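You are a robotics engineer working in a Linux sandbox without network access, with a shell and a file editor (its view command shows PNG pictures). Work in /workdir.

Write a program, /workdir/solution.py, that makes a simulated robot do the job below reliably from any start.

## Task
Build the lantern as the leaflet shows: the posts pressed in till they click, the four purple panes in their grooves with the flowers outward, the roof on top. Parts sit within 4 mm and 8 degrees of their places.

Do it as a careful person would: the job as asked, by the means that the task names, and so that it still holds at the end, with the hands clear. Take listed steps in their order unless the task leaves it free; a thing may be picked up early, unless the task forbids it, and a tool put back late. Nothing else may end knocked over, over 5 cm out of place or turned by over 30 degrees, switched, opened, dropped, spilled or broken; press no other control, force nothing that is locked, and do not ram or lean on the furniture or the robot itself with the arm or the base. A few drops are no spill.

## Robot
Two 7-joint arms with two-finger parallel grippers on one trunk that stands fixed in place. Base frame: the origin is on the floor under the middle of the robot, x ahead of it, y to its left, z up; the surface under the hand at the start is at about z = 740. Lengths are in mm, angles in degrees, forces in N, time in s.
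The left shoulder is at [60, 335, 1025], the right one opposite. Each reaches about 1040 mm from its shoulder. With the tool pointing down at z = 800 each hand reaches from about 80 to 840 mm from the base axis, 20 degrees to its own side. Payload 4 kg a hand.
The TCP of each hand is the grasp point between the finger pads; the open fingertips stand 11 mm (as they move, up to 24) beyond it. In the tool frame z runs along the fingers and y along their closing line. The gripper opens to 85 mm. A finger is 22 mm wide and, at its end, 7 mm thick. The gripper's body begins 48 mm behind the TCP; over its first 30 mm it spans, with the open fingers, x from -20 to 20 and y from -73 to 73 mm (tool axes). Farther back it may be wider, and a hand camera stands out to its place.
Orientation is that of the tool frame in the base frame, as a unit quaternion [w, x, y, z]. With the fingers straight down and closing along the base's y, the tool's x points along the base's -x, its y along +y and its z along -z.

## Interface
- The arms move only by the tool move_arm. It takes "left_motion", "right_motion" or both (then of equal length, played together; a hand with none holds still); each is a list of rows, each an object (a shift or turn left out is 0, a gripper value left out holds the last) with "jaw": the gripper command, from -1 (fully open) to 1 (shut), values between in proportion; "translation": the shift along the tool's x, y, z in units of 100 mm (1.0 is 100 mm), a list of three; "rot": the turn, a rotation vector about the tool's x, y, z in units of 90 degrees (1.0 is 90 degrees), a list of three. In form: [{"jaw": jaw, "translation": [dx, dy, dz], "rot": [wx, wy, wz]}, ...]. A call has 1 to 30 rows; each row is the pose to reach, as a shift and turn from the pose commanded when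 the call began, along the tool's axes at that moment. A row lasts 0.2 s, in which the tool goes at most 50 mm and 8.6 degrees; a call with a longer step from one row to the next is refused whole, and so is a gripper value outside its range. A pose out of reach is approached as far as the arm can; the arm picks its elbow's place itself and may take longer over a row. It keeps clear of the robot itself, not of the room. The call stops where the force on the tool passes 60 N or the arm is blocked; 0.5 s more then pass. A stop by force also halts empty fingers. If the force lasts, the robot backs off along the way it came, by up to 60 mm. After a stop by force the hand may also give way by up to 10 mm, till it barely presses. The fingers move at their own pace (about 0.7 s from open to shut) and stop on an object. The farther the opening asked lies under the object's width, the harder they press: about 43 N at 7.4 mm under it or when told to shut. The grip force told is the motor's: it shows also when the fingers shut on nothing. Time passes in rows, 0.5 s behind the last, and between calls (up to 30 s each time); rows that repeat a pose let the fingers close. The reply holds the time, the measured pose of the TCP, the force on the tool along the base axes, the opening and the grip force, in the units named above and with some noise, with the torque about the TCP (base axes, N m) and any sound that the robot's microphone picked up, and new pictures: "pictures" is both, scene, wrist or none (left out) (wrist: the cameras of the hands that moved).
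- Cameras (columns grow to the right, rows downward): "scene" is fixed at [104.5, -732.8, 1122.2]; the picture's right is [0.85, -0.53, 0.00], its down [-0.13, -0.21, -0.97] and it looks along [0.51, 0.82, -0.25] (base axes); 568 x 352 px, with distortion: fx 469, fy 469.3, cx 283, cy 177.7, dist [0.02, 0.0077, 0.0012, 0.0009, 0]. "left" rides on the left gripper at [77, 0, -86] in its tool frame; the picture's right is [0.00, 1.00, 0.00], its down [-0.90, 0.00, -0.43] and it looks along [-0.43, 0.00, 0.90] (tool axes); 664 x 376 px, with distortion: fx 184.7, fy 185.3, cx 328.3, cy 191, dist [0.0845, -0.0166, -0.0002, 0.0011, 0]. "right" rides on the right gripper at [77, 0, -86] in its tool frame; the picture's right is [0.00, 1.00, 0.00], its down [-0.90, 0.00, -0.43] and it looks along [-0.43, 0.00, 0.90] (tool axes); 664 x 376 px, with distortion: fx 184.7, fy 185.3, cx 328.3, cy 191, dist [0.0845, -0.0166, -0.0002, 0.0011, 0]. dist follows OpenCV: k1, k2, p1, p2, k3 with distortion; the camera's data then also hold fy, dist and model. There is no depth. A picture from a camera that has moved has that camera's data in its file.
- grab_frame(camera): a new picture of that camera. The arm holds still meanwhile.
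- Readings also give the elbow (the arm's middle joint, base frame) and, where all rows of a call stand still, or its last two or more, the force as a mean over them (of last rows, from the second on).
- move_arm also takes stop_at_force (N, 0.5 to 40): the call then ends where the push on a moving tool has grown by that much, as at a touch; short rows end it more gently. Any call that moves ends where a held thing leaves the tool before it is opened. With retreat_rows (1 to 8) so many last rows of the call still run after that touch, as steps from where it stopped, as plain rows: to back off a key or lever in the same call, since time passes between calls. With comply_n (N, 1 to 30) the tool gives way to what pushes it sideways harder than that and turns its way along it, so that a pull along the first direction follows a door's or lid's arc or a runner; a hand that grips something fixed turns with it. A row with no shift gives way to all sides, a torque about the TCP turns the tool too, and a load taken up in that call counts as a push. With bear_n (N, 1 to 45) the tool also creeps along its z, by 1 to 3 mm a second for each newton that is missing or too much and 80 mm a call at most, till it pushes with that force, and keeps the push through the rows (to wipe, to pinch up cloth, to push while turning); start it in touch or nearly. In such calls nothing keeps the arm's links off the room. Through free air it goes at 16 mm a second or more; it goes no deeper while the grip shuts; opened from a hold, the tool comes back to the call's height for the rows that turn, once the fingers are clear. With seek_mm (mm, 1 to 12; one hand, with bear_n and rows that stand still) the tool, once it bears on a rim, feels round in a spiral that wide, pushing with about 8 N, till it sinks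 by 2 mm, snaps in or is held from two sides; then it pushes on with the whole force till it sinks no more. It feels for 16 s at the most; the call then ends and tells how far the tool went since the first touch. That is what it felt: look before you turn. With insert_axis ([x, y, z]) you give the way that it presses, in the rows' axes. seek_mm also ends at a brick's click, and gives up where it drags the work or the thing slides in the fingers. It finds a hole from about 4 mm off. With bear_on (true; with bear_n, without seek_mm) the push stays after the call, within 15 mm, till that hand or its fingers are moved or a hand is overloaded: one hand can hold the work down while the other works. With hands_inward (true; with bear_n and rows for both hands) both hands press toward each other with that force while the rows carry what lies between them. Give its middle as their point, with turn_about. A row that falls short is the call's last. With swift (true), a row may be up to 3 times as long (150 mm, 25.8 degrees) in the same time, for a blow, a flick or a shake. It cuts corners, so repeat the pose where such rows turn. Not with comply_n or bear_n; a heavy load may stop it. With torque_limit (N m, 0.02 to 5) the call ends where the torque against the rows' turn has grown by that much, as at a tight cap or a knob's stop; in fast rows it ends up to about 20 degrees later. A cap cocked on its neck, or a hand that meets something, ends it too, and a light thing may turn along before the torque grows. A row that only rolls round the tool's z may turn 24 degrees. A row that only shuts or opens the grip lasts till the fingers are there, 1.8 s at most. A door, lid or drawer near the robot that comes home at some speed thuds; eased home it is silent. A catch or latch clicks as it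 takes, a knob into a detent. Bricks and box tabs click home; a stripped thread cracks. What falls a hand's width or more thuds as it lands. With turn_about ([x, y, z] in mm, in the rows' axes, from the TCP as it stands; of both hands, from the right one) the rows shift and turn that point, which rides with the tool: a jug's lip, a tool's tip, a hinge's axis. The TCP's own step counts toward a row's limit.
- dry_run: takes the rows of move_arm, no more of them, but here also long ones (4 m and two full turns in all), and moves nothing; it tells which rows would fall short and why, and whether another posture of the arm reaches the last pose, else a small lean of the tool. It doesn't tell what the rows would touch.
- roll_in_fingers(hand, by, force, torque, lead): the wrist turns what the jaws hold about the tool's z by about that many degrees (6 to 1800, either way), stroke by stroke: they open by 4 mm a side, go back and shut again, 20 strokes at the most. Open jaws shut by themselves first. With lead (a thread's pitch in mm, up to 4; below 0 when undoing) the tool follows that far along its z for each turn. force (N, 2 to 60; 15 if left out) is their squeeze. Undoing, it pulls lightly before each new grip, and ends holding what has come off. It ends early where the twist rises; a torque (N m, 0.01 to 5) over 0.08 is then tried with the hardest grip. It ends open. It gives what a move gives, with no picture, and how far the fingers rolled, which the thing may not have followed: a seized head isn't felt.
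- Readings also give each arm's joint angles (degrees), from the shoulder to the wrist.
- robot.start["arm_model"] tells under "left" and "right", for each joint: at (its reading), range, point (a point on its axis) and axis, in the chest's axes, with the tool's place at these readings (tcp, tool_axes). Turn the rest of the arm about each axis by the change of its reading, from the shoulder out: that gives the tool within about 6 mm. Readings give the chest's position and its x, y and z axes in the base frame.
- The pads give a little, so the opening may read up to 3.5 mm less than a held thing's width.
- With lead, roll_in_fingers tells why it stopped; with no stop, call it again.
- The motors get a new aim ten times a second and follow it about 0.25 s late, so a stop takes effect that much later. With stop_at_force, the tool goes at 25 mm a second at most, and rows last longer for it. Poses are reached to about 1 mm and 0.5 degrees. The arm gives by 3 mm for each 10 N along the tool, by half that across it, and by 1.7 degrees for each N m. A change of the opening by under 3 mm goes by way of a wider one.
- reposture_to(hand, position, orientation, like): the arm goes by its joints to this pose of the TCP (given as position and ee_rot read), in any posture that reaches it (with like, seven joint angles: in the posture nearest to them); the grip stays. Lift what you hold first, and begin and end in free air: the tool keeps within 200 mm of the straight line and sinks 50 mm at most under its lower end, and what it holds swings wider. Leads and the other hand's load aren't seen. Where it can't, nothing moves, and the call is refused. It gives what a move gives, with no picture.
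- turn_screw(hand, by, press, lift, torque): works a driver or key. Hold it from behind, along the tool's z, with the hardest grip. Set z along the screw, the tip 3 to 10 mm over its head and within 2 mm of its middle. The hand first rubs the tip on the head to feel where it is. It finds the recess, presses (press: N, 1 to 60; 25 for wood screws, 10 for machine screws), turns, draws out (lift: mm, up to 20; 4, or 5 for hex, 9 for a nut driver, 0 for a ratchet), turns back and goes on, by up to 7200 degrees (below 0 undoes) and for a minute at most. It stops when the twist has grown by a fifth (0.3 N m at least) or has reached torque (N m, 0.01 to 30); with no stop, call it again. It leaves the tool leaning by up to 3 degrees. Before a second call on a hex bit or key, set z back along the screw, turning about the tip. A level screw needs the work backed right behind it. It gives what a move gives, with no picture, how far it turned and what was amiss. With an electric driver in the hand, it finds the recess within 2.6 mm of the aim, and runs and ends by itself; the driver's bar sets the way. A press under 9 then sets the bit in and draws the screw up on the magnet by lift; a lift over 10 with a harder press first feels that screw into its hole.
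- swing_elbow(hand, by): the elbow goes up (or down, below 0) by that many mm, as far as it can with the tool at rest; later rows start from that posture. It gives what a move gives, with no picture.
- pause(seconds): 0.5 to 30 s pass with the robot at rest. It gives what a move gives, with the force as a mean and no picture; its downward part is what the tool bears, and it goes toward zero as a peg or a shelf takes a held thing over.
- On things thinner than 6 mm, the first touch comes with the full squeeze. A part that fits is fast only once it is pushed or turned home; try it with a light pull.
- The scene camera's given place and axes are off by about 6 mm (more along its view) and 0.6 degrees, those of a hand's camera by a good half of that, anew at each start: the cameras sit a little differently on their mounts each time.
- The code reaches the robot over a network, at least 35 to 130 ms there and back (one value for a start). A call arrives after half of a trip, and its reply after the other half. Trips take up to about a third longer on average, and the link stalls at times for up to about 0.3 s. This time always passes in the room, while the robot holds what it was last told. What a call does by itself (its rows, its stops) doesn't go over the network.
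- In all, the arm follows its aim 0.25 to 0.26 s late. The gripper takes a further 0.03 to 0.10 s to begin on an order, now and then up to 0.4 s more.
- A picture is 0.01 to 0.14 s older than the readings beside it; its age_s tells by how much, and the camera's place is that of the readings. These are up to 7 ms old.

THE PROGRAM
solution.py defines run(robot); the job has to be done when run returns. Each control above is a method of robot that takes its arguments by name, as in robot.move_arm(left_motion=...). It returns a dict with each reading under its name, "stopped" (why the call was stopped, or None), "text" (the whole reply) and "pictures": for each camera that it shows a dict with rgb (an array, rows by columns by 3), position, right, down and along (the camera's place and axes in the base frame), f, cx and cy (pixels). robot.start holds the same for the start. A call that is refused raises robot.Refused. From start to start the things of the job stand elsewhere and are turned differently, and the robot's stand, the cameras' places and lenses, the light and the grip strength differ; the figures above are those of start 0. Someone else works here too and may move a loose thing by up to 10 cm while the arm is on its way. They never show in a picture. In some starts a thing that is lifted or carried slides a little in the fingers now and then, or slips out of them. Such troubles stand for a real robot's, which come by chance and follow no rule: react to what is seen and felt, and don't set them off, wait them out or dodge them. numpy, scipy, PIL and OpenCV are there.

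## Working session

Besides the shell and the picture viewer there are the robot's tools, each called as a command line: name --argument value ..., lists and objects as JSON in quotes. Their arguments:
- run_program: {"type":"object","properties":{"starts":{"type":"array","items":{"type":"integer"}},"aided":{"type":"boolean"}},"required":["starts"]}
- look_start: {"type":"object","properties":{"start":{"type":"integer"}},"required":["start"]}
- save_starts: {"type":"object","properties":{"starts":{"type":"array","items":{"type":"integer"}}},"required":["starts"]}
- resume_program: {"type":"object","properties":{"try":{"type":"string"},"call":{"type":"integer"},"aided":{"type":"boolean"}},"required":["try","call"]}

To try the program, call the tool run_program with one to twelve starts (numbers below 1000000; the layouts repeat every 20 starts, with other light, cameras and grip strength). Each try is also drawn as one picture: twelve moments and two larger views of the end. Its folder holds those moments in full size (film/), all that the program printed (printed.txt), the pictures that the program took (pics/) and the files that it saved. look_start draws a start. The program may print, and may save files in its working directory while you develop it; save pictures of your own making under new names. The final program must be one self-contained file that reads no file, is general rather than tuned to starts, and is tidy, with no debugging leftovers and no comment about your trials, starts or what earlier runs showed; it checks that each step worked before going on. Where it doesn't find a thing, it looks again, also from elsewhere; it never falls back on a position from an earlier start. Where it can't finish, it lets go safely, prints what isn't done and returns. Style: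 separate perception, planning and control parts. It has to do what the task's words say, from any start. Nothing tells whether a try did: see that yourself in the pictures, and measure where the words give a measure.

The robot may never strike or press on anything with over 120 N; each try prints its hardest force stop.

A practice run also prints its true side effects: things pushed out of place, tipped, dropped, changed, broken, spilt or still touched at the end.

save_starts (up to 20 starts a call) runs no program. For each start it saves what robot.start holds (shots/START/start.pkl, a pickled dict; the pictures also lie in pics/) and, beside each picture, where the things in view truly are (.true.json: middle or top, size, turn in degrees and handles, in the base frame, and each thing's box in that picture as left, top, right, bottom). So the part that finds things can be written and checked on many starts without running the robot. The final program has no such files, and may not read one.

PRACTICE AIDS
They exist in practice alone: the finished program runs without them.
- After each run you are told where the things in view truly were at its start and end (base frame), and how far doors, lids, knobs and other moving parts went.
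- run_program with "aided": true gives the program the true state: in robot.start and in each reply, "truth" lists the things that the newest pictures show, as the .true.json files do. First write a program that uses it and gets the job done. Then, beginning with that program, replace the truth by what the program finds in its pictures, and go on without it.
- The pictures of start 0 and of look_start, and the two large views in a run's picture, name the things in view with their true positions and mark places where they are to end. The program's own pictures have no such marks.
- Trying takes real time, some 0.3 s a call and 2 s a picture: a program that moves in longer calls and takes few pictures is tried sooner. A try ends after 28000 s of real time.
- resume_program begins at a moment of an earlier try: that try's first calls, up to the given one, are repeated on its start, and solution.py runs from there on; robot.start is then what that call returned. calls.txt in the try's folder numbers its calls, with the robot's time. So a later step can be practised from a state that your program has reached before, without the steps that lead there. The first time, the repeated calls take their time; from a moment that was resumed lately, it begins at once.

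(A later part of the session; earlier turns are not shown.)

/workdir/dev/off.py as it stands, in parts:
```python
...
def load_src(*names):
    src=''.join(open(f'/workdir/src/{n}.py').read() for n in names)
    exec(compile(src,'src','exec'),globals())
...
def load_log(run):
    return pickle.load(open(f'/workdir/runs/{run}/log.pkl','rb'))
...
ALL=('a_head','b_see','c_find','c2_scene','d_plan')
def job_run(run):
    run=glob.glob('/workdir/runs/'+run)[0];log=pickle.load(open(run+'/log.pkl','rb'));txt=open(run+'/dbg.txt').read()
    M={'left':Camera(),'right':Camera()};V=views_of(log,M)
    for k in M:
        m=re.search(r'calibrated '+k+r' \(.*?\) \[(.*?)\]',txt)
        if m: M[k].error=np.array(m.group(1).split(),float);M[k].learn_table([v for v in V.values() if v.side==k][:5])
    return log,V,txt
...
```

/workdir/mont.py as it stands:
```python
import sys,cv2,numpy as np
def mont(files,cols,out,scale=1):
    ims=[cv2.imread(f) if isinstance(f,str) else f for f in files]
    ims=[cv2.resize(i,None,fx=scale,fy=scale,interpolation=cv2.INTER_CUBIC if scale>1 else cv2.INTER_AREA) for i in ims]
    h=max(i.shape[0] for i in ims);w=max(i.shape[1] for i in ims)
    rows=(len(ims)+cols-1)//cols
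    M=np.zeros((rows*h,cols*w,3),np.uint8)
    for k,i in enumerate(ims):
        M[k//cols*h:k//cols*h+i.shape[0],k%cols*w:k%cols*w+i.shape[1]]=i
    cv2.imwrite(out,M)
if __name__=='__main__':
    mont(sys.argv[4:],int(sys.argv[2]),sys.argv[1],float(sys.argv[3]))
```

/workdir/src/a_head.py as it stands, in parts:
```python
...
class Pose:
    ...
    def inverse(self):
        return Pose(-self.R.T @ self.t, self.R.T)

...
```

run_program --starts '[0,1,2,3,4,5,6,7,8,9,10,11]' --aided true

```text
start 0: the program ran to its end; ended at 443 s after 166 calls; force stops 0; side effects: lantern pane2 on the floor; picture: runs/018_start0/film.png
truly, at the start (base frame, mm): lantern base middle [542.0, 14.0, 751.0], turned -49.0 degrees; battery candle middle [382.0, 110.0, 760.0], turned -68.0 degrees; amber shade middle [611.0, 491.0, 778.0], turned 146.0 degrees; purple pane middle [434.0, -230.0, 812.0], turned -98.0 degrees; purple pane middle [500.0, -269.0, 812.0], turned -98.0 degrees; purple pane middle [573.0, -249.0, 812.0], turned -98.0 degrees; purple pane middle [638.0, -288.0, 812.0], turned -98.0 degrees; lantern roof middle [643.0, 267.0, 771.0], turned -5.0 degrees; grooved post middle [414.0, 372.0, 821.0], turned -97.0 degrees; grooved post middle [405.0, 297.0, 821.0], turned -97.0 degrees; grooved post middle [489.0, 363.0, 821.0], turned -97.0 degrees; grooved post middle [480.0, 288.0, 821.0], turned -97.0 degrees; pane board middle [542.0, -297.0, 754.0], turned -98.0 degrees; post board middle [536.0, 377.0, 750.0], turned -97.0 degrees; lantern leaflet middle [870.0, -34.0, 873.0], turned -85.0 degrees
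truly, at the end (base frame, mm): lantern base middle [542.0, 12.0, 751.0], turned -49.0 degrees; battery candle middle [541.0, 13.0, 778.0], turned -75.0 degrees; amber shade middle [542.0, 13.0, 788.0], turned 99.0 degrees; purple pane middle [443.0, -83.0, 750.0], turned -42.0 degrees; purple pane middle [497.0, -154.0, 752.0], turned -18.0 degrees; purple pane middle [238.0, -134.0, 29.0], turned 33.0 degrees; purple pane middle [647.0, -166.0, 747.0], turned 151.0 degrees; lantern roof middle [643.0, 267.0, 771.0], turned -5.0 degrees; grooved post middle [536.0, -79.0, 818.0], turned -139.0 degrees; grooved post middle [633.0, 7.0, 818.0], turned -139.0 degrees; grooved post middle [451.0, 18.0, 818.0], turned -138.0 degrees; grooved post middle [547.0, 103.0, 818.0], turned -139.0 degrees; post board middle [536.0, 377.0, 750.0], turned -97.0 degrees; pane board middle [541.0, -298.0, 754.0], turned -95.0 degrees
Not done; not yet in the lantern: pane, pane, pane, pane, roof.

start 1: the program ran to its end; ended at 468 s after 169 calls; force stops 0; side effects: lantern pane1 on the floor; lantern pane3 on the floor; picture: runs/018_start1/film.png
truly, at the start (base frame, mm): lantern base middle [364.0, 18.0, 751.0], turned -66.0 degrees; battery candle middle [365.0, 437.0, 768.0], turned -61.0 degrees; amber shade middle [461.0, 449.0, 778.0], turned 25.0 degrees; purple pane middle [328.0, -217.0, 812.0], turned -98.0 degrees; purple pane middle [393.0, -257.0, 812.0], turned -98.0 degrees; purple pane middle [467.0, -237.0, 812.0], turned -98.0 degrees; purple pane middle [531.0, -277.0, 812.0], turned -98.0 degrees; lantern roof middle [532.0, 261.0, 771.0], turned -100.0 degrees; grooved post middle [339.0, 360.0, 821.0], turned -95.0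 degrees; grooved post middle [333.0, 286.0, 821.0], turned -95.0 degrees; grooved post middle [414.0, 354.0, 821.0], turned -95.0 degrees; grooved post middle [408.0, 279.0, 821.0], turned -95.0 degrees; pane board middle [435.0, -286.0, 754.0], turned -98.0 degrees; post board middle [460.0, 370.0, 750.0], turned -95.0 degrees; lantern leaflet middle [795.0, 24.0, 873.0], turned -77.0 degrees
truly, at the end (base frame, mm): lantern base middle [363.0, 19.0, 751.0], turned -66.0 degrees; battery candle middle [364.0, 18.0, 778.0], turned 174.0 degrees; amber shade middle [364.0, 18.0, 788.0], turned -42.0 degrees; purple pane middle [481.0, -101.0, 745.0], turned 64.0 degrees; purple pane middle [291.0, -19.0, 24.0], turned 138.0 degrees; purple pane middle [359.0, 39.0, 819.0], turned -132.0 degrees; purple pane middle [177.0, -279.0, 1.0], turned 150.0 degrees; lantern roof middle [532.0, 261.0, 771.0], turned -100.0 degrees; grooved post middle [331.0, -67.0, 818.0], turned -156.0 degrees; grooved post middle [449.0, -14.0, 818.0], turned -156.0 degrees; grooved post middle [278.0, 51.0, 818.0], turned -156.0 degrees; grooved post middle [396.0, 104.0, 818.0], turned -156.0 degrees; post board middle [460.0, 370.0, 750.0], turned -95.0 degrees; pane board middle [435.0, -286.0, 754.0], turned -98.0 degrees
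Not done; not yet in the lantern: pane, pane, pane, pane, roof.

start 2: the program ran to its end; ended at 442 s after 135 calls; force stops 0; side effects: none; picture: runs/018_start2/film.png
truly, at the start (base frame, mm): lantern base middle [603.0, -23.0, 751.0], turned 33.0 degrees; battery candle middle [650.0, 141.0, 760.0], turned -113.0 degrees; amber shade middle [670.0, 242.0, 778.0], turned -21.0 degrees; purple pane middle [475.0, -331.0, 812.0], turned -83.0 degrees; purple pane middle [548.0, -352.0, 812.0], turned -83.0 degrees; purple pane middle [614.0, -314.0, 812.0], turned -83.0 degrees; purple pane middle [687.0, -336.0, 812.0], turned -83.0 degrees; lantern roof middle [715.0, 408.0, 771.0], turned -85.0 degrees; grooved post middle [484.0, 313.0, 821.0], turned -94.0 degrees; grooved post middle [479.0, 238.0, 821.0], turned -94.0 degrees; grooved post middle [559.0, 309.0, 821.0], turned -94.0 degrees; grooved post middle [554.0, 234.0, 821.0], turned -94.0 degrees; pane board middle [596.0, -369.0, 754.0], turned -83.0 degrees; post board middle [605.0, 326.0, 750.0], turned -94.0 degrees
truly, at the end (base frame, mm): lantern base middle [413.0, 326.0, 760.0], turned 90.0 degrees; battery candle middle [650.0, 141.0, 760.0], turned -113.0 degrees; amber shade middle [670.0, 242.0, 778.0], turned -21.0 degrees; purple pane middle [475.0, -331.0, 812.0], turned -83.0 degrees; purple pane middle [548.0, -352.0, 812.0], turned -83.0 degrees; purple pane middle [614.0, -314.0, 812.0], turned -83.0 degrees; purple pane middle [687.0, -336.0, 812.0], turned -83.0 degrees; lantern roof middle [715.0, 408.0, 771.0], turned -85.0 degrees; grooved post middle [458.0, 262.0, 841.0], turned -90.0 degrees; grooved post middle [457.0, 391.0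, 841.0], turned -90.0 degrees; grooved post middle [559.0, 309.0, 821.0], turned -94.0 degrees; grooved post middle [555.0, 248.0, 822.0], turned -94.0 degrees; pane board middle [596.0, -369.0, 754.0], turned -83.0 degrees
Trouble with a post: the left arm was stopped: stopped in row 4 (left hand): the force on the tool changed by as much as was asked; the commanded pose now lies on the row's line, as far along as the tool got.
Trouble with a post: the left arm was stopped: stopped in row 5 (left hand): the force on the tool changed by as much as was asked; the commanded pose now lies on the row's line, as far along as the tool got.
Trouble with a post: the left arm was stopped: stopped in row 5 (left hand): the force on the tool changed by as much as was asked; the commanded pose now lies on the row's line, as far along as the tool got.
Trouble with a post: the lantern was not found again.
Trouble with a post: the lantern was not found again.
Trouble with a post: the lantern was not found again.
Stopped: the lantern was not found again.
Not done; not yet in the lantern: post, post, post, candle, shade, pane, pane, pane, pane, roof.

start 3: the program ran to its end; ended at 461 s after 173 calls; force stops 0; side effects: none; picture: runs/018_start3/film.png
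truly, at the start (base frame, mm): lantern base middle [581.0, 117.0, 751.0], turned 48.0 degrees; battery candle middle [488.0, 280.0, 760.0], turned 29.0 degrees; amber shade middle [526.0, 673.0, 770.0], turned -167.0 degrees; purple pane middle [507.0, -129.0, 812.0], turned -100.0 degrees; purple pane middle [571.0, -171.0, 812.0], turned -100.0 degrees; purple pane middle [645.0, -154.0, 812.0], turned -100.0 degrees; purple pane middle [709.0, -197.0, 812.0], turned -100.0 degrees; lantern roof middle [734.0, 497.0, 771.0], turned 152.0 degrees; grooved post middle [470.0, 440.0, 821.0], turned -90.0 degrees; grooved post middle [470.0, 365.0, 821.0], turned -90.0 degrees; grooved post middle [545.0, 440.0, 821.0], turned -90.0 degrees; grooved post middle [545.0, 365.0, 821.0], turned -90.0 degrees; pane board middle [612.0, -202.0, 754.0], turned -100.0 degrees; post board middle [590.0, 460.0, 750.0], turned -90.0 degrees
truly, at the end (base frame, mm): lantern base middle [512.0, 74.0, 751.0], turned 50.0 degrees; battery candle middle [512.0, 74.0, 778.0], turned 19.0 degrees; amber shade middle [513.0, 75.0, 788.0], turned 123.0 degrees; purple pane middle [438.0, -11.0, 752.0], turned 85.0 degrees; purple pane middle [602.0, -2.0, 752.0], turned 73.0 degrees; purple pane middle [425.0, -52.0, 749.0], turned -44.0 degrees; purple pane middle [464.0, 117.0, 818.0], turned -129.0 degrees; lantern roof middle [734.0, 497.0, 771.0], turned 152.0 degrees; grooved post middle [603.0, 82.0, 818.0], turned -130.0 degrees; grooved post middle [520.0, -17.0, 818.0], turned -130.0 degrees; grooved post middle [504.0, 165.0, 818.0], turned -130.0 degrees; grooved post middle [421.0, 67.0, 818.0], turned -130.0 degrees; post board middle [590.0, 460.0, 750.0], turned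 -90.0 degrees
Not done; not yet in the lantern: pane, pane, pane, pane, roof.

start 4: the program ran to its end; ended at 466 s after 172 calls; force stops 0; side effects: none; picture: runs/018_start4/film.png
truly, at the start (base frame, mm): lantern base middle [515.0, -31.0, 751.0], turned -101.0 degrees; battery candle middle [545.0, 453.0, 760.0], turned 22.0 degrees; amber shade middle [625.0, 123.0, 778.0], turned 49.0 degrees; purple pane middle [496.0, -255.0, 812.0], turned -105.0 degrees; purple pane middle [556.0, -302.0, 812.0], turned -105.0 degrees; purple pane middle [632.0, -290.0, 812.0], turned -105.0 degrees; purple pane middle [692.0, -337.0, 812.0], turned -105.0 degrees; lantern roof middle [707.0, 312.0, 771.0], turned 179.0 degrees; grooved post middle [467.0, 228.0, 821.0], turned -93.0 degrees; grooved post middle [463.0, 153.0, 821.0], turned -93.0 degrees; grooved post middle [541.0, 224.0, 821.0], turned -93.0 degrees; grooved post middle [537.0, 149.0, 821.0], turned -93.0 degrees; pane board middle [595.0, -335.0, 754.0], turned -105.0 degrees; post board middle [588.0, 241.0, 750.0], turned -93.0 degrees
truly, at the end (base frame, mm): lantern base middle [514.0, -33.0, 751.0], turned -100.0 degrees; battery candle middle [515.0, -34.0, 778.0], turned 11.0 degrees; amber shade middle [515.0, -33.0, 788.0], turned 103.0 degrees; purple pane middle [541.0, -149.0, 789.0], turned 164.0 degrees; purple pane middle [543.0, -173.0, 787.0], turned 164.0 degrees; purple pane middle [541.0, -342.0, 769.0], turned -14.0 degrees; purple pane middle [426.0, -229.0, 746.0], turned -72.0 degrees; lantern roof middle [707.0, 312.0, 771.0], turned 179.0 degrees; grooved post middle [589.0, 18.0, 818.0], turned -100.0 degrees; grooved post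 middle [566.0, -109.0, 818.0], turned -101.0 degrees; grooved post middle [462.0, 42.0, 818.0], turned -101.0 degrees; grooved post middle [439.0, -85.0, 818.0], turned -100.0 degrees
Not done; not yet in the lantern: pane, pane, pane, pane, roof.

start 5: the program ran to its end; ended at 440 s after 147 calls; force stops 0; side effects: none; picture: runs/018_start5/film.png
truly, at the start (base frame, mm): lantern base middle [518.0, -72.0, 751.0], turned 25.0 degrees; battery candle middle [681.0, 411.0, 768.0], turned -70.0 degrees; amber shade middle [448.0, 367.0, 778.0], turned 136.0 degrees; purple pane middle [486.0, -325.0, 812.0], turned -85.0 degrees; purple pane middle [558.0, -348.0, 812.0], turned -85.0 degrees; purple pane middle [625.0, -312.0, 812.0], turned -85.0 degrees; purple pane middle [698.0, -336.0, 812.0], turned -85.0 degrees; lantern roof middle [665.0, 290.0, 771.0], turned -90.0 degrees; grooved post middle [470.0, 290.0, 821.0], turned -90.0 degrees; grooved post middle [470.0, 215.0, 821.0], turned -90.0 degrees; grooved post middle [545.0, 290.0, 821.0], turned -90.0 degrees; grooved post middle [545.0, 215.0, 821.0], turned -90.0 degrees; pane board middle [606.0, -367.0, 754.0], turned -85.0 degrees; post board middle [590.0, 310.0, 750.0], turned -90.0 degrees; lantern leaflet middle [921.0, 13.0, 873.0], turned -95.0 degrees
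truly, at the end (base frame, mm): lantern base middle [518.0, -73.0, 751.0], turned 25.0 degrees; battery candle middle [518.0, -73.0, 778.0], turned -121.0 degrees; amber shade middle [519.0, -74.0, 788.0], turned 71.0 degrees; purple pane middle [561.0, -210.0, 746.0], turned -10.0 degrees; purple pane middle [562.0, -170.0, 756.0], turned -4.0 degrees; purple pane middle [563.0, -167.0, 757.0], turned -94.0 degrees; purple pane middle [544.0, -228.0, 756.0], turned -108.0 degrees; lantern roof middle [665.0, 290.0, 771.0], turned -90.0 degrees; grooved post middle [604.0, -104.0, 818.0], turned -155.0 degrees; grooved post middle [487.0, -158.0, 818.0], turned -155.0 degrees; grooved post middle [433.0, -41.0, 818.0], turned -155.0 degrees; grooved post middle [550.0, 13.0, 818.0], turned -155.0 degrees; pane board middle [605.0, -367.0, 754.0], turned -85.0 degrees
Not done; not yet in the lantern: pane, pane, pane, pane, roof.

start 6: the program ran to its end; ended at 466 s after 171 calls; force stops 0; side effects: none; picture: runs/018_start6/film.png
truly, at the start (base frame, mm): lantern base middle [425.0, 7.0, 751.0], turned -145.0 degrees; battery candle middle [462.0, 487.0, 768.0], turned -98.0 degrees; amber shade middle [372.0, 555.0, 770.0], turned -67.0 degrees; purple pane middle [352.0, -231.0, 812.0], turned -91.0 degrees; purple pane middle [422.0, -262.0, 812.0], turned -91.0 degrees; purple pane middle [492.0, -234.0, 812.0], turned -91.0 degrees; purple pane middle [562.0, -265.0, 812.0], turned -91.0 degrees; lantern roof middle [525.0, 239.0, 771.0], turned -66.0 degrees; grooved post middle [314.0, 339.0, 821.0], turned -90.0 degrees; grooved post middle [314.0, 264.0, 821.0], turned -90.0 degrees; grooved post middle [389.0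, 338.0, 821.0], turned -90.0 degrees; grooved post middle [389.0, 263.0, 821.0], turned -90.0 degrees; pane board middle [467.0, -286.0, 754.0], turned -91.0 degrees; lantern leaflet middle [796.0, 48.0, 873.0], turned -96.0 degrees; post board middle [434.0, 358.0, 750.0], turned -90.0 degrees
truly, at the end (base frame, mm): lantern base middle [426.0, 6.0, 751.0], turned -145.0 degrees; battery candle middle [425.0, 5.0, 778.0], turned -171.0 degrees; amber shade middle [427.0, 6.0, 788.0], turned -151.0 degrees; purple pane middle [480.0, -122.0, 754.0], turned 39.0 degrees; purple pane middle [429.0, -155.0, 754.0], turned -60.0 degrees; purple pane middle [337.0, 141.0, 741.0], turned -130.0 degrees; purple pane middle [428.0, -174.0, 765.0], turned -65.0 degrees; lantern roof middle [525.0, 239.0, 771.0], turned -66.0 degrees; grooved post middle [411.0, -84.0, 818.0], turned -144.0 degrees; grooved post middle [516.0, -9.0, 818.0], turned -144.0 degrees; grooved post middle [336.0, 21.0, 818.0], turned -145.0 degrees; grooved post middle [441.0, 96.0, 818.0], turned -144.0 degrees; post board middle [434.0, 358.0, 750.0], turned -90.0 degrees; pane board middle [472.0, -286.0, 754.0], turned -91.0 degrees
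Not done; not yet in the lantern: pane, pane, pane, pane, roof.

start 7: the program ran to its end; ended at 426 s after 154 calls; force stops 0; side effects: none; picture: runs/018_start7/film.png
truly, at the start (base frame, mm): lantern base middle [471.0, 69.0, 751.0], turned 162.0 degrees; battery candle middle [479.0, 530.0, 760.0], turned -148.0 degrees; amber shade middle [533.0, 213.0, 775.0], turned -161.0 degrees; purple pane middle [414.0, -180.0, 812.0], turned -89.0 degrees; purple pane middle [484.0, -208.0, 812.0], turned -89.0 degrees; purple pane middle [554.0, -177.0, 812.0], turned -89.0 degrees; purple pane middle [624.0, -205.0, 812.0], turned -89.0 degrees; lantern roof middle [630.0, 411.0, 771.0], turned 69.0 degrees; grooved post middle [370.0, 340.0, 821.0], turned -90.0 degrees; grooved post middle [370.0, 265.0, 821.0], turned -90.0 degrees; grooved post middle [445.0, 340.0, 821.0], turned -90.0 degrees; grooved post middle [445.0, 265.0, 821.0], turned -90.0 degrees; pane board middle [530.0, -229.0, 754.0], turned -89.0 degrees; post board middle [490.0, 360.0, 750.0], turned -90.0 degrees; lantern leaflet middle [811.0, -7.0, 873.0], turned -89.0 degrees
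truly, at the end (base frame, mm): lantern base middle [470.0, 69.0, 751.0], turned 162.0 degrees; battery candle middle [470.0, 69.0, 778.0], turned 178.0 degrees; amber shade middle [471.0, 68.0, 788.0], turned 106.0 degrees; purple pane middle [414.0, -65.0, 746.0], turned 41.0 degrees; purple pane middle [335.0, 205.0, 753.0], turned -32.0 degrees; purple pane middle [481.0, -22.0, 799.0], turned -23.0 degrees; purple pane middle [421.0, 83.0, 798.0], turned -60.0 degrees; lantern roof middle [630.0, 411.0, 771.0], turned 69.0 degrees; grooved post middle [552.0, 109.0, 818.0], turned -108.0 degrees; grooved post middle [511.0, -13.0, 818.0], turned -108.0 degrees; grooved post middle [429.0, 150.0, 818.0], turned -109.0 degrees; grooved post middle [388.0, 28.0, 818.0], turned -109.0 degrees; post board middle [490.0, 360.0, 750.0], turned -90.0 degrees
Not done; not yet in the lantern: pane, pane, pane, pane, roof.

start 8: the program ran to its end; ended at 585 s after 212 calls; force stops 0; side effects: none; picture: runs/018_start8/film.png
truly, at the start (base frame, mm): lantern base middle [615.0, 2.0, 751.0], turned -76.0 degrees; battery candle middle [387.0, 140.0, 760.0], turned -135.0 degrees; amber shade middle [563.0, 175.0, 770.0], turned 16.0 degrees; purple pane middle [449.0, -218.0, 812.0], turned -85.0 degrees; purple pane middle [521.0, -242.0, 812.0], turned -85.0 degrees; purple pane middle [588.0, -206.0, 812.0], turned -85.0 degrees; purple pane middle [660.0, -229.0, 812.0], turned -85.0 degrees; lantern roof middle [682.0, 375.0, 771.0], turned 77.0 degrees; grooved post middle [458.0, 354.0, 821.0], turned -89.0 degrees; grooved post middle [459.0, 279.0, 821.0], turned -89.0 degrees; grooved post middle [533.0, 355.0, 821.0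], turned -89.0 degrees; grooved post middle [534.0, 280.0, 821.0], turned -89.0 degrees; post board middle [578.0, 375.0, 750.0], turned -89.0 degrees; pane board middle [568.0, -260.0, 754.0], turned -85.0 degrees
truly, at the end (base frame, mm): lantern base middle [558.0, 0.0, 751.0], turned -76.0 degrees; battery candle middle [557.0, -1.0, 778.0], turned -166.0 degrees; amber shade middle [557.0, 1.0, 788.0], turned -29.0 degrees; purple pane middle [526.0, -150.0, 759.0], turned 21.0 degrees; purple pane middle [514.0, -153.0, 760.0], turned -35.0 degrees; purple pane middle [495.0, -15.0, 818.0], turned -76.0 degrees; purple pane middle [573.0, -12.0, 819.0], turned -158.0 degrees; lantern roof middle [682.0, 375.0, 771.0], turned 77.0 degrees; grooved post middle [636.0, -47.0, 818.0], turned -166.0 degrees; grooved post middle [511.0, -78.0, 818.0], turned -166.0 degrees; grooved post middle [605.0, 78.0, 818.0], turned -76.0 degrees; grooved post middle [480.0, 47.0, 818.0], turned -166.0 degrees; post board middle [578.0, 375.0, 750.0], turned -89.0 degrees
Not done; not yet in the lantern: pane, pane, pane, pane, roof.

start 9: the program ran to its end; ended at 451 s after 161 calls; force stops 0; side effects: lantern pane1 on the floor; picture: runs/018_start9/film.png
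truly, at the start (base frame, mm): lantern base middle [431.0, 86.0, 751.0], turned 123.0 degrees; battery candle middle [328.0, 570.0, 760.0], turned -106.0 degrees; amber shade middle [261.0, 114.0, 770.0], turned -107.0 degrees; purple pane middle [337.0, -160.0, 812.0], turned -83.0 degrees; purple pane middle [410.0, -181.0, 812.0], turned -83.0 degrees; purple pane middle [476.0, -143.0, 812.0], turned -83.0 degrees; purple pane middle [549.0, -164.0, 812.0], turned -83.0 degrees; lantern roof middle [609.0, 372.0, 770.0], turned -172.0 degrees; grooved post middle [320.0, 340.0, 821.0], turned -90.0 degrees; grooved post middle [320.0, 265.0, 821.0], turned -90.0 degrees; grooved post middle [395.0, 340.0, 821.0], turned -90.0 degrees; grooved post middle [395.0, 265.0, 821.0], turned -90.0 degrees; pane board middle [458.0, -198.0, 754.0], turned -83.0 degrees; post board middle [440.0, 360.0, 750.0], turned -90.0 degrees; lantern leaflet middle [766.0, 27.0, 873.0], turned -93.0 degrees
truly, at the end (base frame, mm): lantern base middle [429.0, 86.0, 751.0], turned 122.0 degrees; battery candle middle [428.0, 85.0, 778.0], turned 166.0 degrees; amber shade middle [430.0, 86.0, 788.0], turned 165.0 degrees; purple pane middle [296.0, -194.0, 757.0], turned -68.0 degrees; purple pane middle [274.0, 19.0, 741.0], turned -149.0 degrees; purple pane middle [506.0, -27.0, 754.0], turned -121.0 degrees; lantern roof middle [609.0, 372.0, 770.0], turned -172.0 degrees; grooved post middle [409.0, -3.0, 818.0], turned -148.0 degrees; grooved post middle [518.0, 66.0, 818.0], turned -147.0 degrees; grooved post middle [449.0, 175.0, 818.0], turned -147.0 degrees; grooved post middle [340.0, 106.0, 818.0], turned -147.0 degrees; post board middle [440.0, 360.0, 750.0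], turned -90.0 degrees
Not done; not yet in the lantern: pane, pane, pane, pane, roof.

start 10: the program ran to its end; ended at 444 s after 164 calls; force stops 0; side effects: none; picture: runs/018_start10/film.png
truly, at the start (base frame, mm): lantern base middle [635.0, 72.0, 751.0], turned -148.0 degrees; battery candle middle [457.0, 496.0, 768.0], turned -90.0 degrees; amber shade middle [602.0, 242.0, 778.0], turned 114.0 degrees; purple pane middle [505.0, -273.0, 812.0], turned -93.0 degrees; purple pane middle [573.0, -306.0, 812.0], turned -93.0 degrees; purple pane middle [644.0, -280.0, 812.0], turned -93.0 degrees; purple pane middle [713.0, -313.0, 812.0], turned -93.0 degrees; lantern roof middle [719.0, 418.0, 771.0], turned 53.0 degrees; grooved post middle [463.0, 376.0, 821.0], turned -101.0 degrees; grooved post middle [449.0, 302.0, 821.0], turned -101.0 degrees; grooved post middle [537.0, 361.0, 821.0], turned -101.0 degrees; grooved post middle [522.0, 288.0, 821.0], turned -101.0 degrees; pane board middle [617.0, -331.0, 754.0], turned -93.0 degrees; post board middle [585.0, 372.0, 750.0], turned -101.0 degrees
truly, at the end (base frame, mm): lantern base middle [531.0, 36.0, 751.0], turned -149.0 degrees; battery candle middle [531.0, 35.0, 778.0], turned -149.0 degrees; amber shade middle [530.0, 35.0, 788.0], turned 56.0 degrees; purple pane middle [469.0, -134.0, 741.0], turned -161.0 degrees; purple pane middle [554.0, -152.0, 745.0], turned -61.0 degrees; purple pane middle [828.0, 495.0, 749.0], turned 82.0 degrees; purple pane middle [570.0, -148.0, 746.0], turned -105.0 degrees; lantern roof middle [719.0, 418.0, 771.0], turned 53.0 degrees; grooved post middle [509.0, -53.0, 818.0], turned -149.0 degrees; grooved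 post middle [619.0, 14.0, 818.0], turned -149.0 degrees; grooved post middle [442.0, 58.0, 818.0], turned -149.0 degrees; grooved post middle [553.0, 124.0, 818.0], turned -150.0 degrees; post board middle [585.0, 372.0, 750.0], turned -101.0 degrees
Not done; not yet in the lantern: pane, pane, pane, pane, roof.

start 11: the program ran to its end; ended at 455 s after 166 calls; force stops 0; side effects: none; picture: runs/018_start11/film.png
truly, at the start (base frame, mm): lantern base middle [559.0, 46.0, 751.0], turned -148.0 degrees; battery candle middle [558.0, 535.0, 768.0], turned -133.0 degrees; amber shade middle [463.0, 222.0, 770.0], turned -22.0 degrees; purple pane middle [495.0, -200.0, 812.0], turned -98.0 degrees; purple pane middle [560.0, -240.0, 812.0], turned -98.0 degrees; purple pane middle [634.0, -220.0, 812.0], turned -98.0 degrees; purple pane middle [699.0, -259.0, 812.0], turned -98.0 degrees; lantern roof middle [681.0, 346.0, 771.0], turned -53.0 degrees; grooved post middle [470.0, 390.0, 821.0], turned -90.0 degrees; grooved post middle [470.0, 315.0, 821.0], turned -90.0 degrees; grooved post middle [545.0, 390.0, 821.0], turned -90.0 degrees; grooved post middle [545.0, 315.0, 821.0], turned -90.0 degrees; pane board middle [602.0, -268.0, 754.0], turned -98.0 degrees; post board middle [590.0, 410.0, 750.0], turned -90.0 degrees; lantern leaflet middle [912.0, 175.0, 873.0], turned -89.0 degrees
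truly, at the end (base frame, mm): lantern base middle [530.0, 44.0, 751.0], turned -149.0 degrees; battery candle middle [529.0, 44.0, 778.0], turned 168.0 degrees; amber shade middle [529.0, 44.0, 788.0], turned -46.0 degrees; purple pane middle [604.0, -76.0, 741.0], turned 10.0 degrees; purple pane middle [608.0, -77.0, 742.0], turned 76.0 degrees; purple pane middle [497.0, 99.0, 818.0], turned -149.0 degrees; purple pane middle [530.0, -90.0, 789.0], turned -117.0 degrees; lantern roof middle [681.0, 346.0, 771.0], turned -53.0 degrees; grooved post middle [508.0, -45.0, 818.0], turned -148.0 degrees; grooved post middle [618.0, 22.0, 818.0], turned -148.0 degrees; grooved post middle [551.0, 132.0, 818.0], turned -149.0 degrees; grooved post middle [441.0, 65.0, 818.0], turned -148.0 degrees; post board middle [590.0, 410.0, 750.0], turned -90.0 degrees
Not done; not yet in the lantern: pane, pane, pane, pane, roof.
```

```bash
cd /workdir; cut -c1-220 runs/018_start2/dbg.txt | head -70
```

```text
[8 19] base ([600.  -24.2 758. ] y32.9 t0.0)
[11 30] calibrated left ([602.9 -22.4 758. ] y33.2 t0.0) [-2.58  1.78  5.33 -0.24  0.22  0.26] [1.   0.   0.   1.   1.   0.94 0.95 0.94]
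[11 30] stock post ([479.  238.6 884.8] y-3.1 t0.1) ([483.9 313.5 884.8] y-3.9 t0.0) ([554.  233.8 884.5] y-2.9 t0.1) ([558.7 308.7 884.7] y-4.2 t0.1)
[11 30] stock candle ([650.2 140.9 738.7] y0.0 t2.4)
[11 30] stock shade ([671.1 242.6 746.9] y-0.0 t1.1)
[11 30] stock roof ([715.5 408.  748.6] y5.0 t0.5)
[21 64] calibrated right ([602.8 -22.7 758. ] y33.3 t0.0) [ 0.92 -3.31 -4.91  0.13 -0.09  0.  ] [1.   0.   1.   1.   0.89 0.92 0.91 0.93]
[21 64] stock pane ([ 473.9 -331.4  810.9] y96.7 t0.7) ([ 548.3 -352.8  810.7] y96.7 t0.5) ([ 614.1 -314.5  811.8] y97.0 t1.1) ([ 686.7 -336.3  812.2] y97.0 t0.4)
[21 64] margin -31.37
[21 64] slide [-46.98  17.1    0.  ]
[24 84]   track ([603.  -22.6 758. ] y33.1 t0.0) 0.7 178
[26 90]   >> stopped in row 9 (right hand): TOUCH
[28 94]  dragged [-52.7  18.7  -0.9] [-0.1  0.   0.1]
[30 98]   track ([555.6  -5.6 758. ] y32.7 t0.0) 0.74 199
[30 98] margin 16.11
[33 107]   confirm post ([478.9 238.8 884.8] y-3.4 t0.1) 0.96 0.76
[35 110]   confirm post ([478.9 238.8 884.8] y-3.3 t0.0) 0.94 0.63
[39 117] grip ([477.8 239.1 872.7] y-93.3 t179.7) 18.0 [ 0.39 -0.09 -0.1 ]
[41 122]    held [0.87 0.85 0.71] 0.87 [  0.27  -0.   -12.06] [ -0.02   0.24 -12.03] [0.06 0.25 0.05]
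[41 122]   track ([556.1  -5.8 758. ] y32.7 t0.0) 0.87 244
[43 130]    held [0.95 0.85 0.78] 0.92 [  0.27  -0.   -12.06] [ -0.32   0.22 -12.1 ] [0.01 0.47 0.05]
[43 130]   track ([555.7  -5.5 758. ] y32.7 t0.0) 0.96 186
[46 138]   >> heard: snap stopped in row 22 (left hand): TOUCH
[46 138]  felt True [0.79 0.43 0.55] [-1.5  0.5  0.6]
[49 142]   track ([556.6  -5.3 758. ] y32.9 t0.0) 0.96 224
[49 142]   inspect post ([ 0.1  0.7 -0.2] y0.1 t0.1) 1.0 123
[49 142] margin 15.51
[50 145]   confirm post ([484.  313.6 884.8] y-3.7 t0.0) 0.92 0.78
[52 148]   confirm post ([483.8 313.7 884.8] y-3.4 t0.0) 0.95 0.77
[54 152] grip ([483.3 313.4 872.6] y-93.4 t179.8) 17.8 [-0.02  0.12  0.16]
[56 158]    held [0.73 0.79 0.78] 0.73 [ -0.26  -0.   -12.22] [ -0.59   0.1  -12.  ] [-0.02 -0.42  0.02]
[56 158]   track ([556.4  -5.5 758. ] y32.8 t0.0) 0.97 174
[58 166]   >> heard: snap stopped in row 4 (left hand): TOUCH
[58 166] TROUBLE post the left arm was stopped: stopped in row 4 (left hand): the force on the tool changed by as much as was asked; the commanded pose now lies on the row's line, as far along as the tool got
[59 167] margin 15.53
[60 169]    held [0.52 0.56 0.46] 0.76 [ -0.26  -0.   -12.22] [  0.86   0.02 -13.64] [ 0.9   1.08 -0.06]
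[60 169]   track ([576.   -9.9 758. ] y33.4 t0.0) 0.63 192
[62 178]   >> stopped in row 5 (left hand): TOUCH
[62 178] TROUBLE post the left arm was stopped: stopped in row 5 (left hand): the force on the tool changed by as much as was asked; the commanded pose now lies on the row's line, as far along as the tool got
[63 179] margin -2.56
[64 181]    held [0.51 0.52 0.48] 0.76 [ -0.26  -0.   -12.22] [  0.76   0.03 -13.45] [ 0.9   1.04 -0.07]
[64 181]   track ([586.6  -7.9 758. ] y34.2 t0.0) 0.63 193
[66 189]   >> stopped in row 5 (left hand): TOUCH
[66 189] TROUBLE post the left arm was stopped: stopped in row 5 (left hand): the force on the tool changed by as much as was asked; the commanded pose now lies on the row's line, as far along as the tool got
[67 190] margin -10.05
[67 190] slide [-29.54   5.21   0.  ]
[71 205]   track ([586.6  -7.9 758. ] y34.2 t0.0) 0.0 191
[86 264] TROUBLE post the lantern was not found again
[88 267] margin -10.05
[88 267] slide [-29.54   5.21   0.  ]
[90 274]   track ([586.6  -7.9 758. ] y34.2 t0.0) 0.0 189
[107 342] TROUBLE post the lantern was not found again
[109 345] margin -10.05
[109 345] slide [-29.54   5.21   0.  ]
[113 364]   track ([586.6  -7.9 758. ] y34.2 t0.0) 0.0 183
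[128 422] TROUBLE post the lantern was not found again
[133 438]   >> stopped in row 2 (left hand): TOUCH
[135 442] calls 135 wall 825 cpu 24
```

View /workdir/runs/018_start2/film.png

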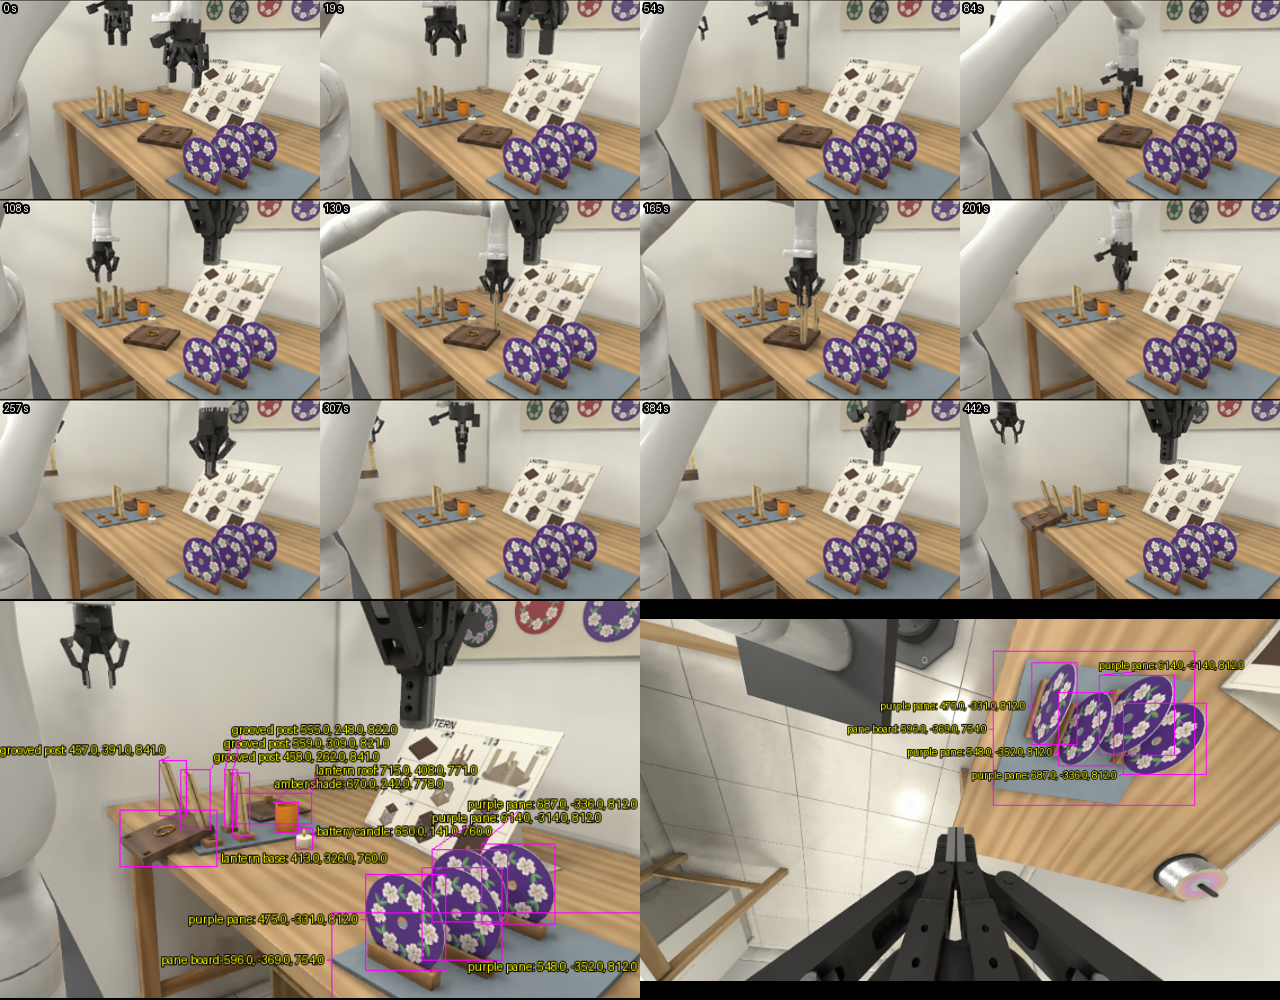

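```bash
cd /workdir/dev; cat > /tmp/t.py <<'EOF'
from off import *
import numpy as np
np.set_printoptions(precision=1,suppress=True,linewidth=200)
log=load_log('018_start2')
for i in list(range(41,47))+list(range(54,63)):
    m,kw,o=log[i];rows=kw.get('left_motion',[])
    print(i,m,len(rows),np.array(rows[-1]['translation'])*100,np.array(rows[-1]['rot'])*90,{k:v for k,v in kw.items() if 'motion' not in k},o['time'],o['left_position'],o['left_force'],o['left_width'],o['left_joint angles'])
print(log[57][2]['text']);print(log[58][2]['text'])
EOF
PYTHONPATH=. python3 /tmp/t.py
```

```text
Traceback (most recent call last):
  File "/tmp/t.py", line 1, in <module>
    from off import *
  File "/workdir/dev/off.py", line 3, in <module>
    from mont import mont
  File "/workdir/mont.py", line 1, in <module>
    import sys,cv2,numpy as np
ModuleNotFoundError: No module named 'cv2'
```

```bash
cd /workdir/dev; echo $PYTHONPATH; cp /tmp/t.py t26.py; python3 t26.py
```

```text
41 move_arm 14 [ 236.8 -146.  -143.3] [-0. -0. 54.] {'pictures': 'wrist'} 122.2 [611.6, -5.8, 1041.1] [0.4, -0.5, -0.8] 18.0 [33.5, 54.5, 13.0, 20.5, -10.8, 105.6, 118.5]
42 move_arm 28 [-15.6 -31.  130.2] [0.3 0.3 0. ] {'stop_at_force': 6} 128.5 [640.5, -22.8, 910.8] [0.4, -0.1, 0.1] 18.0 [33.8, 60.1, 11.3, 32.7, -10.2, 87.7, 119.5]
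43 move_arm 6 [-3.2 -4.7 19.4] [-0.2 -0.   0. ] {'stop_at_force': 6, 'pictures': 'wrist'} 130.3 [644.1, -27.0, 890.7] [-0.5, 0.2, 0.1] 18.0 [33.9, 61.7, 11.1, 32.9, -10.1, 85.9, 119.3]
44 move_arm 2 [-2.2  1.2 -0.8] [-0.2 -0.   0. ] {} 131.5 [646.3, -23.7, 892.3] [-1.0, -0.3, -0.4] 18.0 [33.6, 61.7, 11.0, 32.5, -10.1, 86.2, 119.6]
45 move_arm 2 [ 1.4 -0.4  0.9] [-0.2 -0.   0. ] {} 132.5 [644.9, -24.6, 891.4] [-0.3, 0.3, -0.5] 18.0 [33.8, 61.9, 11.1, 32.3, -9.8, 86.5, 119.6]
46 move_arm 23 [-0.  -0.1 30. ] [0. 0. 0.] {'stop_at_force': 8} 137.5 [646.1, -24.4, 870.0] [-1.5, 0.5, 0.6] 18.0 [33.8, 62.6, 10.6, 34.7, -9.6, 83.4, 119.8]
54 move_arm 3 [0. 0. 0.] [0. 0. 0.] {} 152.5 [483.3, 313.4, 872.6] [-0.2, -0.1, 1.0] 17.8 [18.5, 28.4, 23.3, 106.6, -14.8, 47.8, 105.6]
55 move_arm 4 [ -0.   0. -25.] [-0. -0.  0.] {} 153.9 [483.4, 312.3, 897.4] [0.3, -0.8, 0.2] 17.8 [19.2, 26.0, 23.8, 104.7, -13.2, 51.7, 104.0]
56 move_arm 17 [ 403.7  -78.2 -141.6] [-0.3  0.1 53.7] {'pictures': 'wrist'} 158.0 [538.3, -95.1, 1039.7] [-0.3, -0.2, -0.4] 17.8 [43.3, 52.1, 9.2, 25.7, -7.7, 102.4, 107.6]
57 move_arm 28 [  0.4   1.  133.6] [-0.1 -0.1  0.2] {'stop_at_force': 6} 164.5 [537.6, -93.8, 906.2] [-0.9, -0.8, 0.6] 17.8 [45.0, 52.2, 9.7, 50.4, -8.1, 78.2, 109.7]
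58 move_arm 5 [ 1.2 -0.7 14.9] [ 0.1 -0.2  0.1] {'stop_at_force': 6, 'pictures': 'wrist'} 165.8 [537.6, -95.5, 897.7] [-0.6, -0.9, 0.7] 17.8 [45.3, 52.6, 9.7, 51.0, -7.8, 77.0, 109.2]
59 move_arm 4 [  0.   0. -25.] [-0. -0. -0.] {} 167.4 [538.7, -95.5, 922.2] [-1.3, 0.1, -3.2] 17.8 [44.8, 51.7, 9.2, 48.3, -7.7, 80.4, 109.3]
60 move_arm 7 [   1.9    1.  -118.1] [-0.2 -0.1  0.2] {'pictures': 'wrist'} 169.4 [537.9, -96.3, 1040.1] [-0.3, -0.6, -3.1] 17.8 [43.4, 52.9, 8.6, 23.9, -6.8, 103.7, 107.2]
61 move_arm 28 [-12.3 -12.8 129.6] [ 0.4  0.3 -0.4] {'stop_at_force': 6} 175.8 [552.9, -99.8, 912.7] [-0.4, -0.7, -1.0] 17.8 [44.4, 54.9, 9.6, 43.4, -7.3, 82.4, 108.8]
62 move_arm 6 [-3.6 -2.6 21.4] [ 0.4  0.7 -0.1] {'stop_at_force': 6, 'pictures': 'wrist'} 177.5 [556.1, -99.0, 897.6] [-1.0, -0.5, -0.2] 17.8 [43.8, 55.2, 9.0, 45.5, -7.5, 79.5, 109.2]
time: 164.5
left_position: [537.6, -93.8, 906.2]
left_ee_rot: [-0.003, -0.283, 0.959, 0.0]
left_force: [-0.9, -0.8, 0.6]
left_torque: [-0.13, 0.12, 0.0]
left_width: 17.8
left_gripper_force: 45.0
left_joint angles: [45.0, 52.2, 9.7, 50.4, -8.1, 78.2, 109.7]
left_elbow: [300.3, 100.4, 1284.4]
right_position: [341.1, -469.9, 1090.0]
right_ee_rot: [-0.002, 0.607, 0.794, 0.002]
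right_force: [0.1, 0.4, 0.2]
right_torque: [0.05, -0.01, 0.0]
right_width: 0.0
right_gripper_force: 36.0
right_joint angles: [-17.2, 0.3, 9.7, 98.1, -0.2, 81.8, 132.2]
right_elbow: [59.4, -334.3, 1446.2]
left joints allow a turn about the tool's z of: [80.0, -300.0]
chest position: [0.1, -0.0, 1024.7]
chest axes: [[1.0, 0.0, 0.0], [0.0, 1.0, 0.0], [0.0, 0.0, 1.0]]
time: 165.8
left_position: [537.6, -95.5, 897.7]
left_ee_rot: [0.001, -0.285, 0.959, 0.001]
left_force: [-0.6, -0.9, 0.7]
left_torque: [-0.04, -0.04, 0.08]
left_width: 17.8
left_gripper_force: 45.1
left_joint angles: [45.3, 52.6, 9.7, 51.0, -7.8, 77.0, 109.2]
left_elbow: [300.4, 96.0, 1279.7]
right_position: [341.1, -469.9, 1090.1]
right_ee_rot: [-0.002, 0.607, 0.794, 0.002]
right_force: [-0.1, 0.1, 0.7]
right_torque: [0.03, 0.02, 0.01]
right_width: 0.0
right_gripper_force: 36.7
right_joint angles: [-17.2, 0.3, 9.7, 98.1, -0.2, 81.8, 132.2]
right_elbow: [59.4, -334.3, 1446.2]
left joints allow a turn about the tool's z of: [80.0, -310.0]
chest position: [0.1, -0.0, 1024.7]
chest axes: [[1.0, 0.0, 0.0], [0.0, 1.0, 0.0], [0.0, 0.0, 1.0]]
heard: snap
stopped in row 4 (left hand): the force on the tool changed by as much as was asked; the commanded pose now lies on the row's line, as far along as the tool got
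```

```bash
cd /workdir/dev; python3 slip.py '018_*' | cut -c1-400; cat > t26.py <<'EOF'
from off import *
import off
load_src(*ALL); from off import *
off.dbg=print
np.set_printoptions(precision=2,suppress=True,linewidth=200)
log,V,txt=job_run('018_start2')
ims=[]
for i in (41,56,58,60):
    v=V[i];t=[t for t in v.truth if 'post' in t['name']]
    print(i,[np.round(v.tool.inverse()(x['centre']),1) for x in t if np.linalg.norm(v.tool.t-x['centre'])<110])
    ims.append(v.rgb[100:376,190:470,::-1].astype(np.uint8))
mont(ims,2,'/workdir/v/a.png',2.2)
EOF
python3 t26.py; cat t25.py heldset.py
```

```text
018_start0 
018_start1 
018_start10 
018_start11 114 t301.9 +4s shade d[0.5 0.7 6. ] tilt0 | 115 t308.4 +11s shade d[-0.1 -0.4  5.3] tilt0
018_start2 
018_start3 
018_start4 87 t231.9 +1s post d[0.2 0.1 5.1] tilt0 | 156 t419.5 +1s pane d[-0.5  0.4 25.6] tilt90
018_start5 
018_start6 
018_start7 105 t274.6 +6s shade d[ 0.8 -0.1  0.2] tilt2
018_start8 
018_start9 
41 [array([ 0.6, -0.1, 51.1])]
56 [array([-1.1, -0.2, 79.7])]
58 [array([-1.3, -0.6, 79.7])]
60 [array([ 4.6, -2.1, 79.1])]
from heldset import *
for name in sys.argv[1:]:
    R=[]
    for k,(run,i,v,held,p,tilt,yaw) in enumerate(cases(name)):
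        if name=='post' and k%3 and p[2]<-9: continue
        h=measure_held(v,held)
        R.append(np.r_[p-held.pose.t,h.pose.t-p,rotation_vector(h.pose.R@held.pose.R.T),yaw])
        if abs(R[-1][5])>3 or abs(R[-1][3])>2.2 or abs(R[-1][7])>1.5: print(run,i,R[-1])
    R=np.array(R);print(name,'mean',R.mean(0),'\n  std',R.std(0))
    if name=='roof': print(np.sort(wrap(R[:,8]+R[:,9],90)))
import off
from off import *
load_src(*ALL)
from off import *
off.dbg=lambda*a:None
np.set_printoptions(precision=1,suppress=True,linewidth=200)
SH={s.name:s for s in (POST,CANDLE,SHADE,ROOF)}
def mk(d):
    v=View.__new__(View);v.rgb=d['rgb'].astype(np.float32);v.focal=d['focal'];v.centre=d['centre'];v.distortion=d['distortion']
    v.tool=Pose(d['t'],d['R']);v.camera=Camera();v.camera.error=d['err'];v.camera.table_tone=d['tone']
    v.fingers=Part(Shape('fingers',None,finger_boxes(d['w'])),v.tool);return v
D=pickle.load(open('/workdir/dev/held.pkl','rb'))
def cases(name):
    for run,i,s,p,tilt,yaw,d in D:
        if s==name: yield run,i,mk(d),Part(SH[s],Pose((0,0,HANDLING[s].grip),DOWN)),p,tilt,yaw
```

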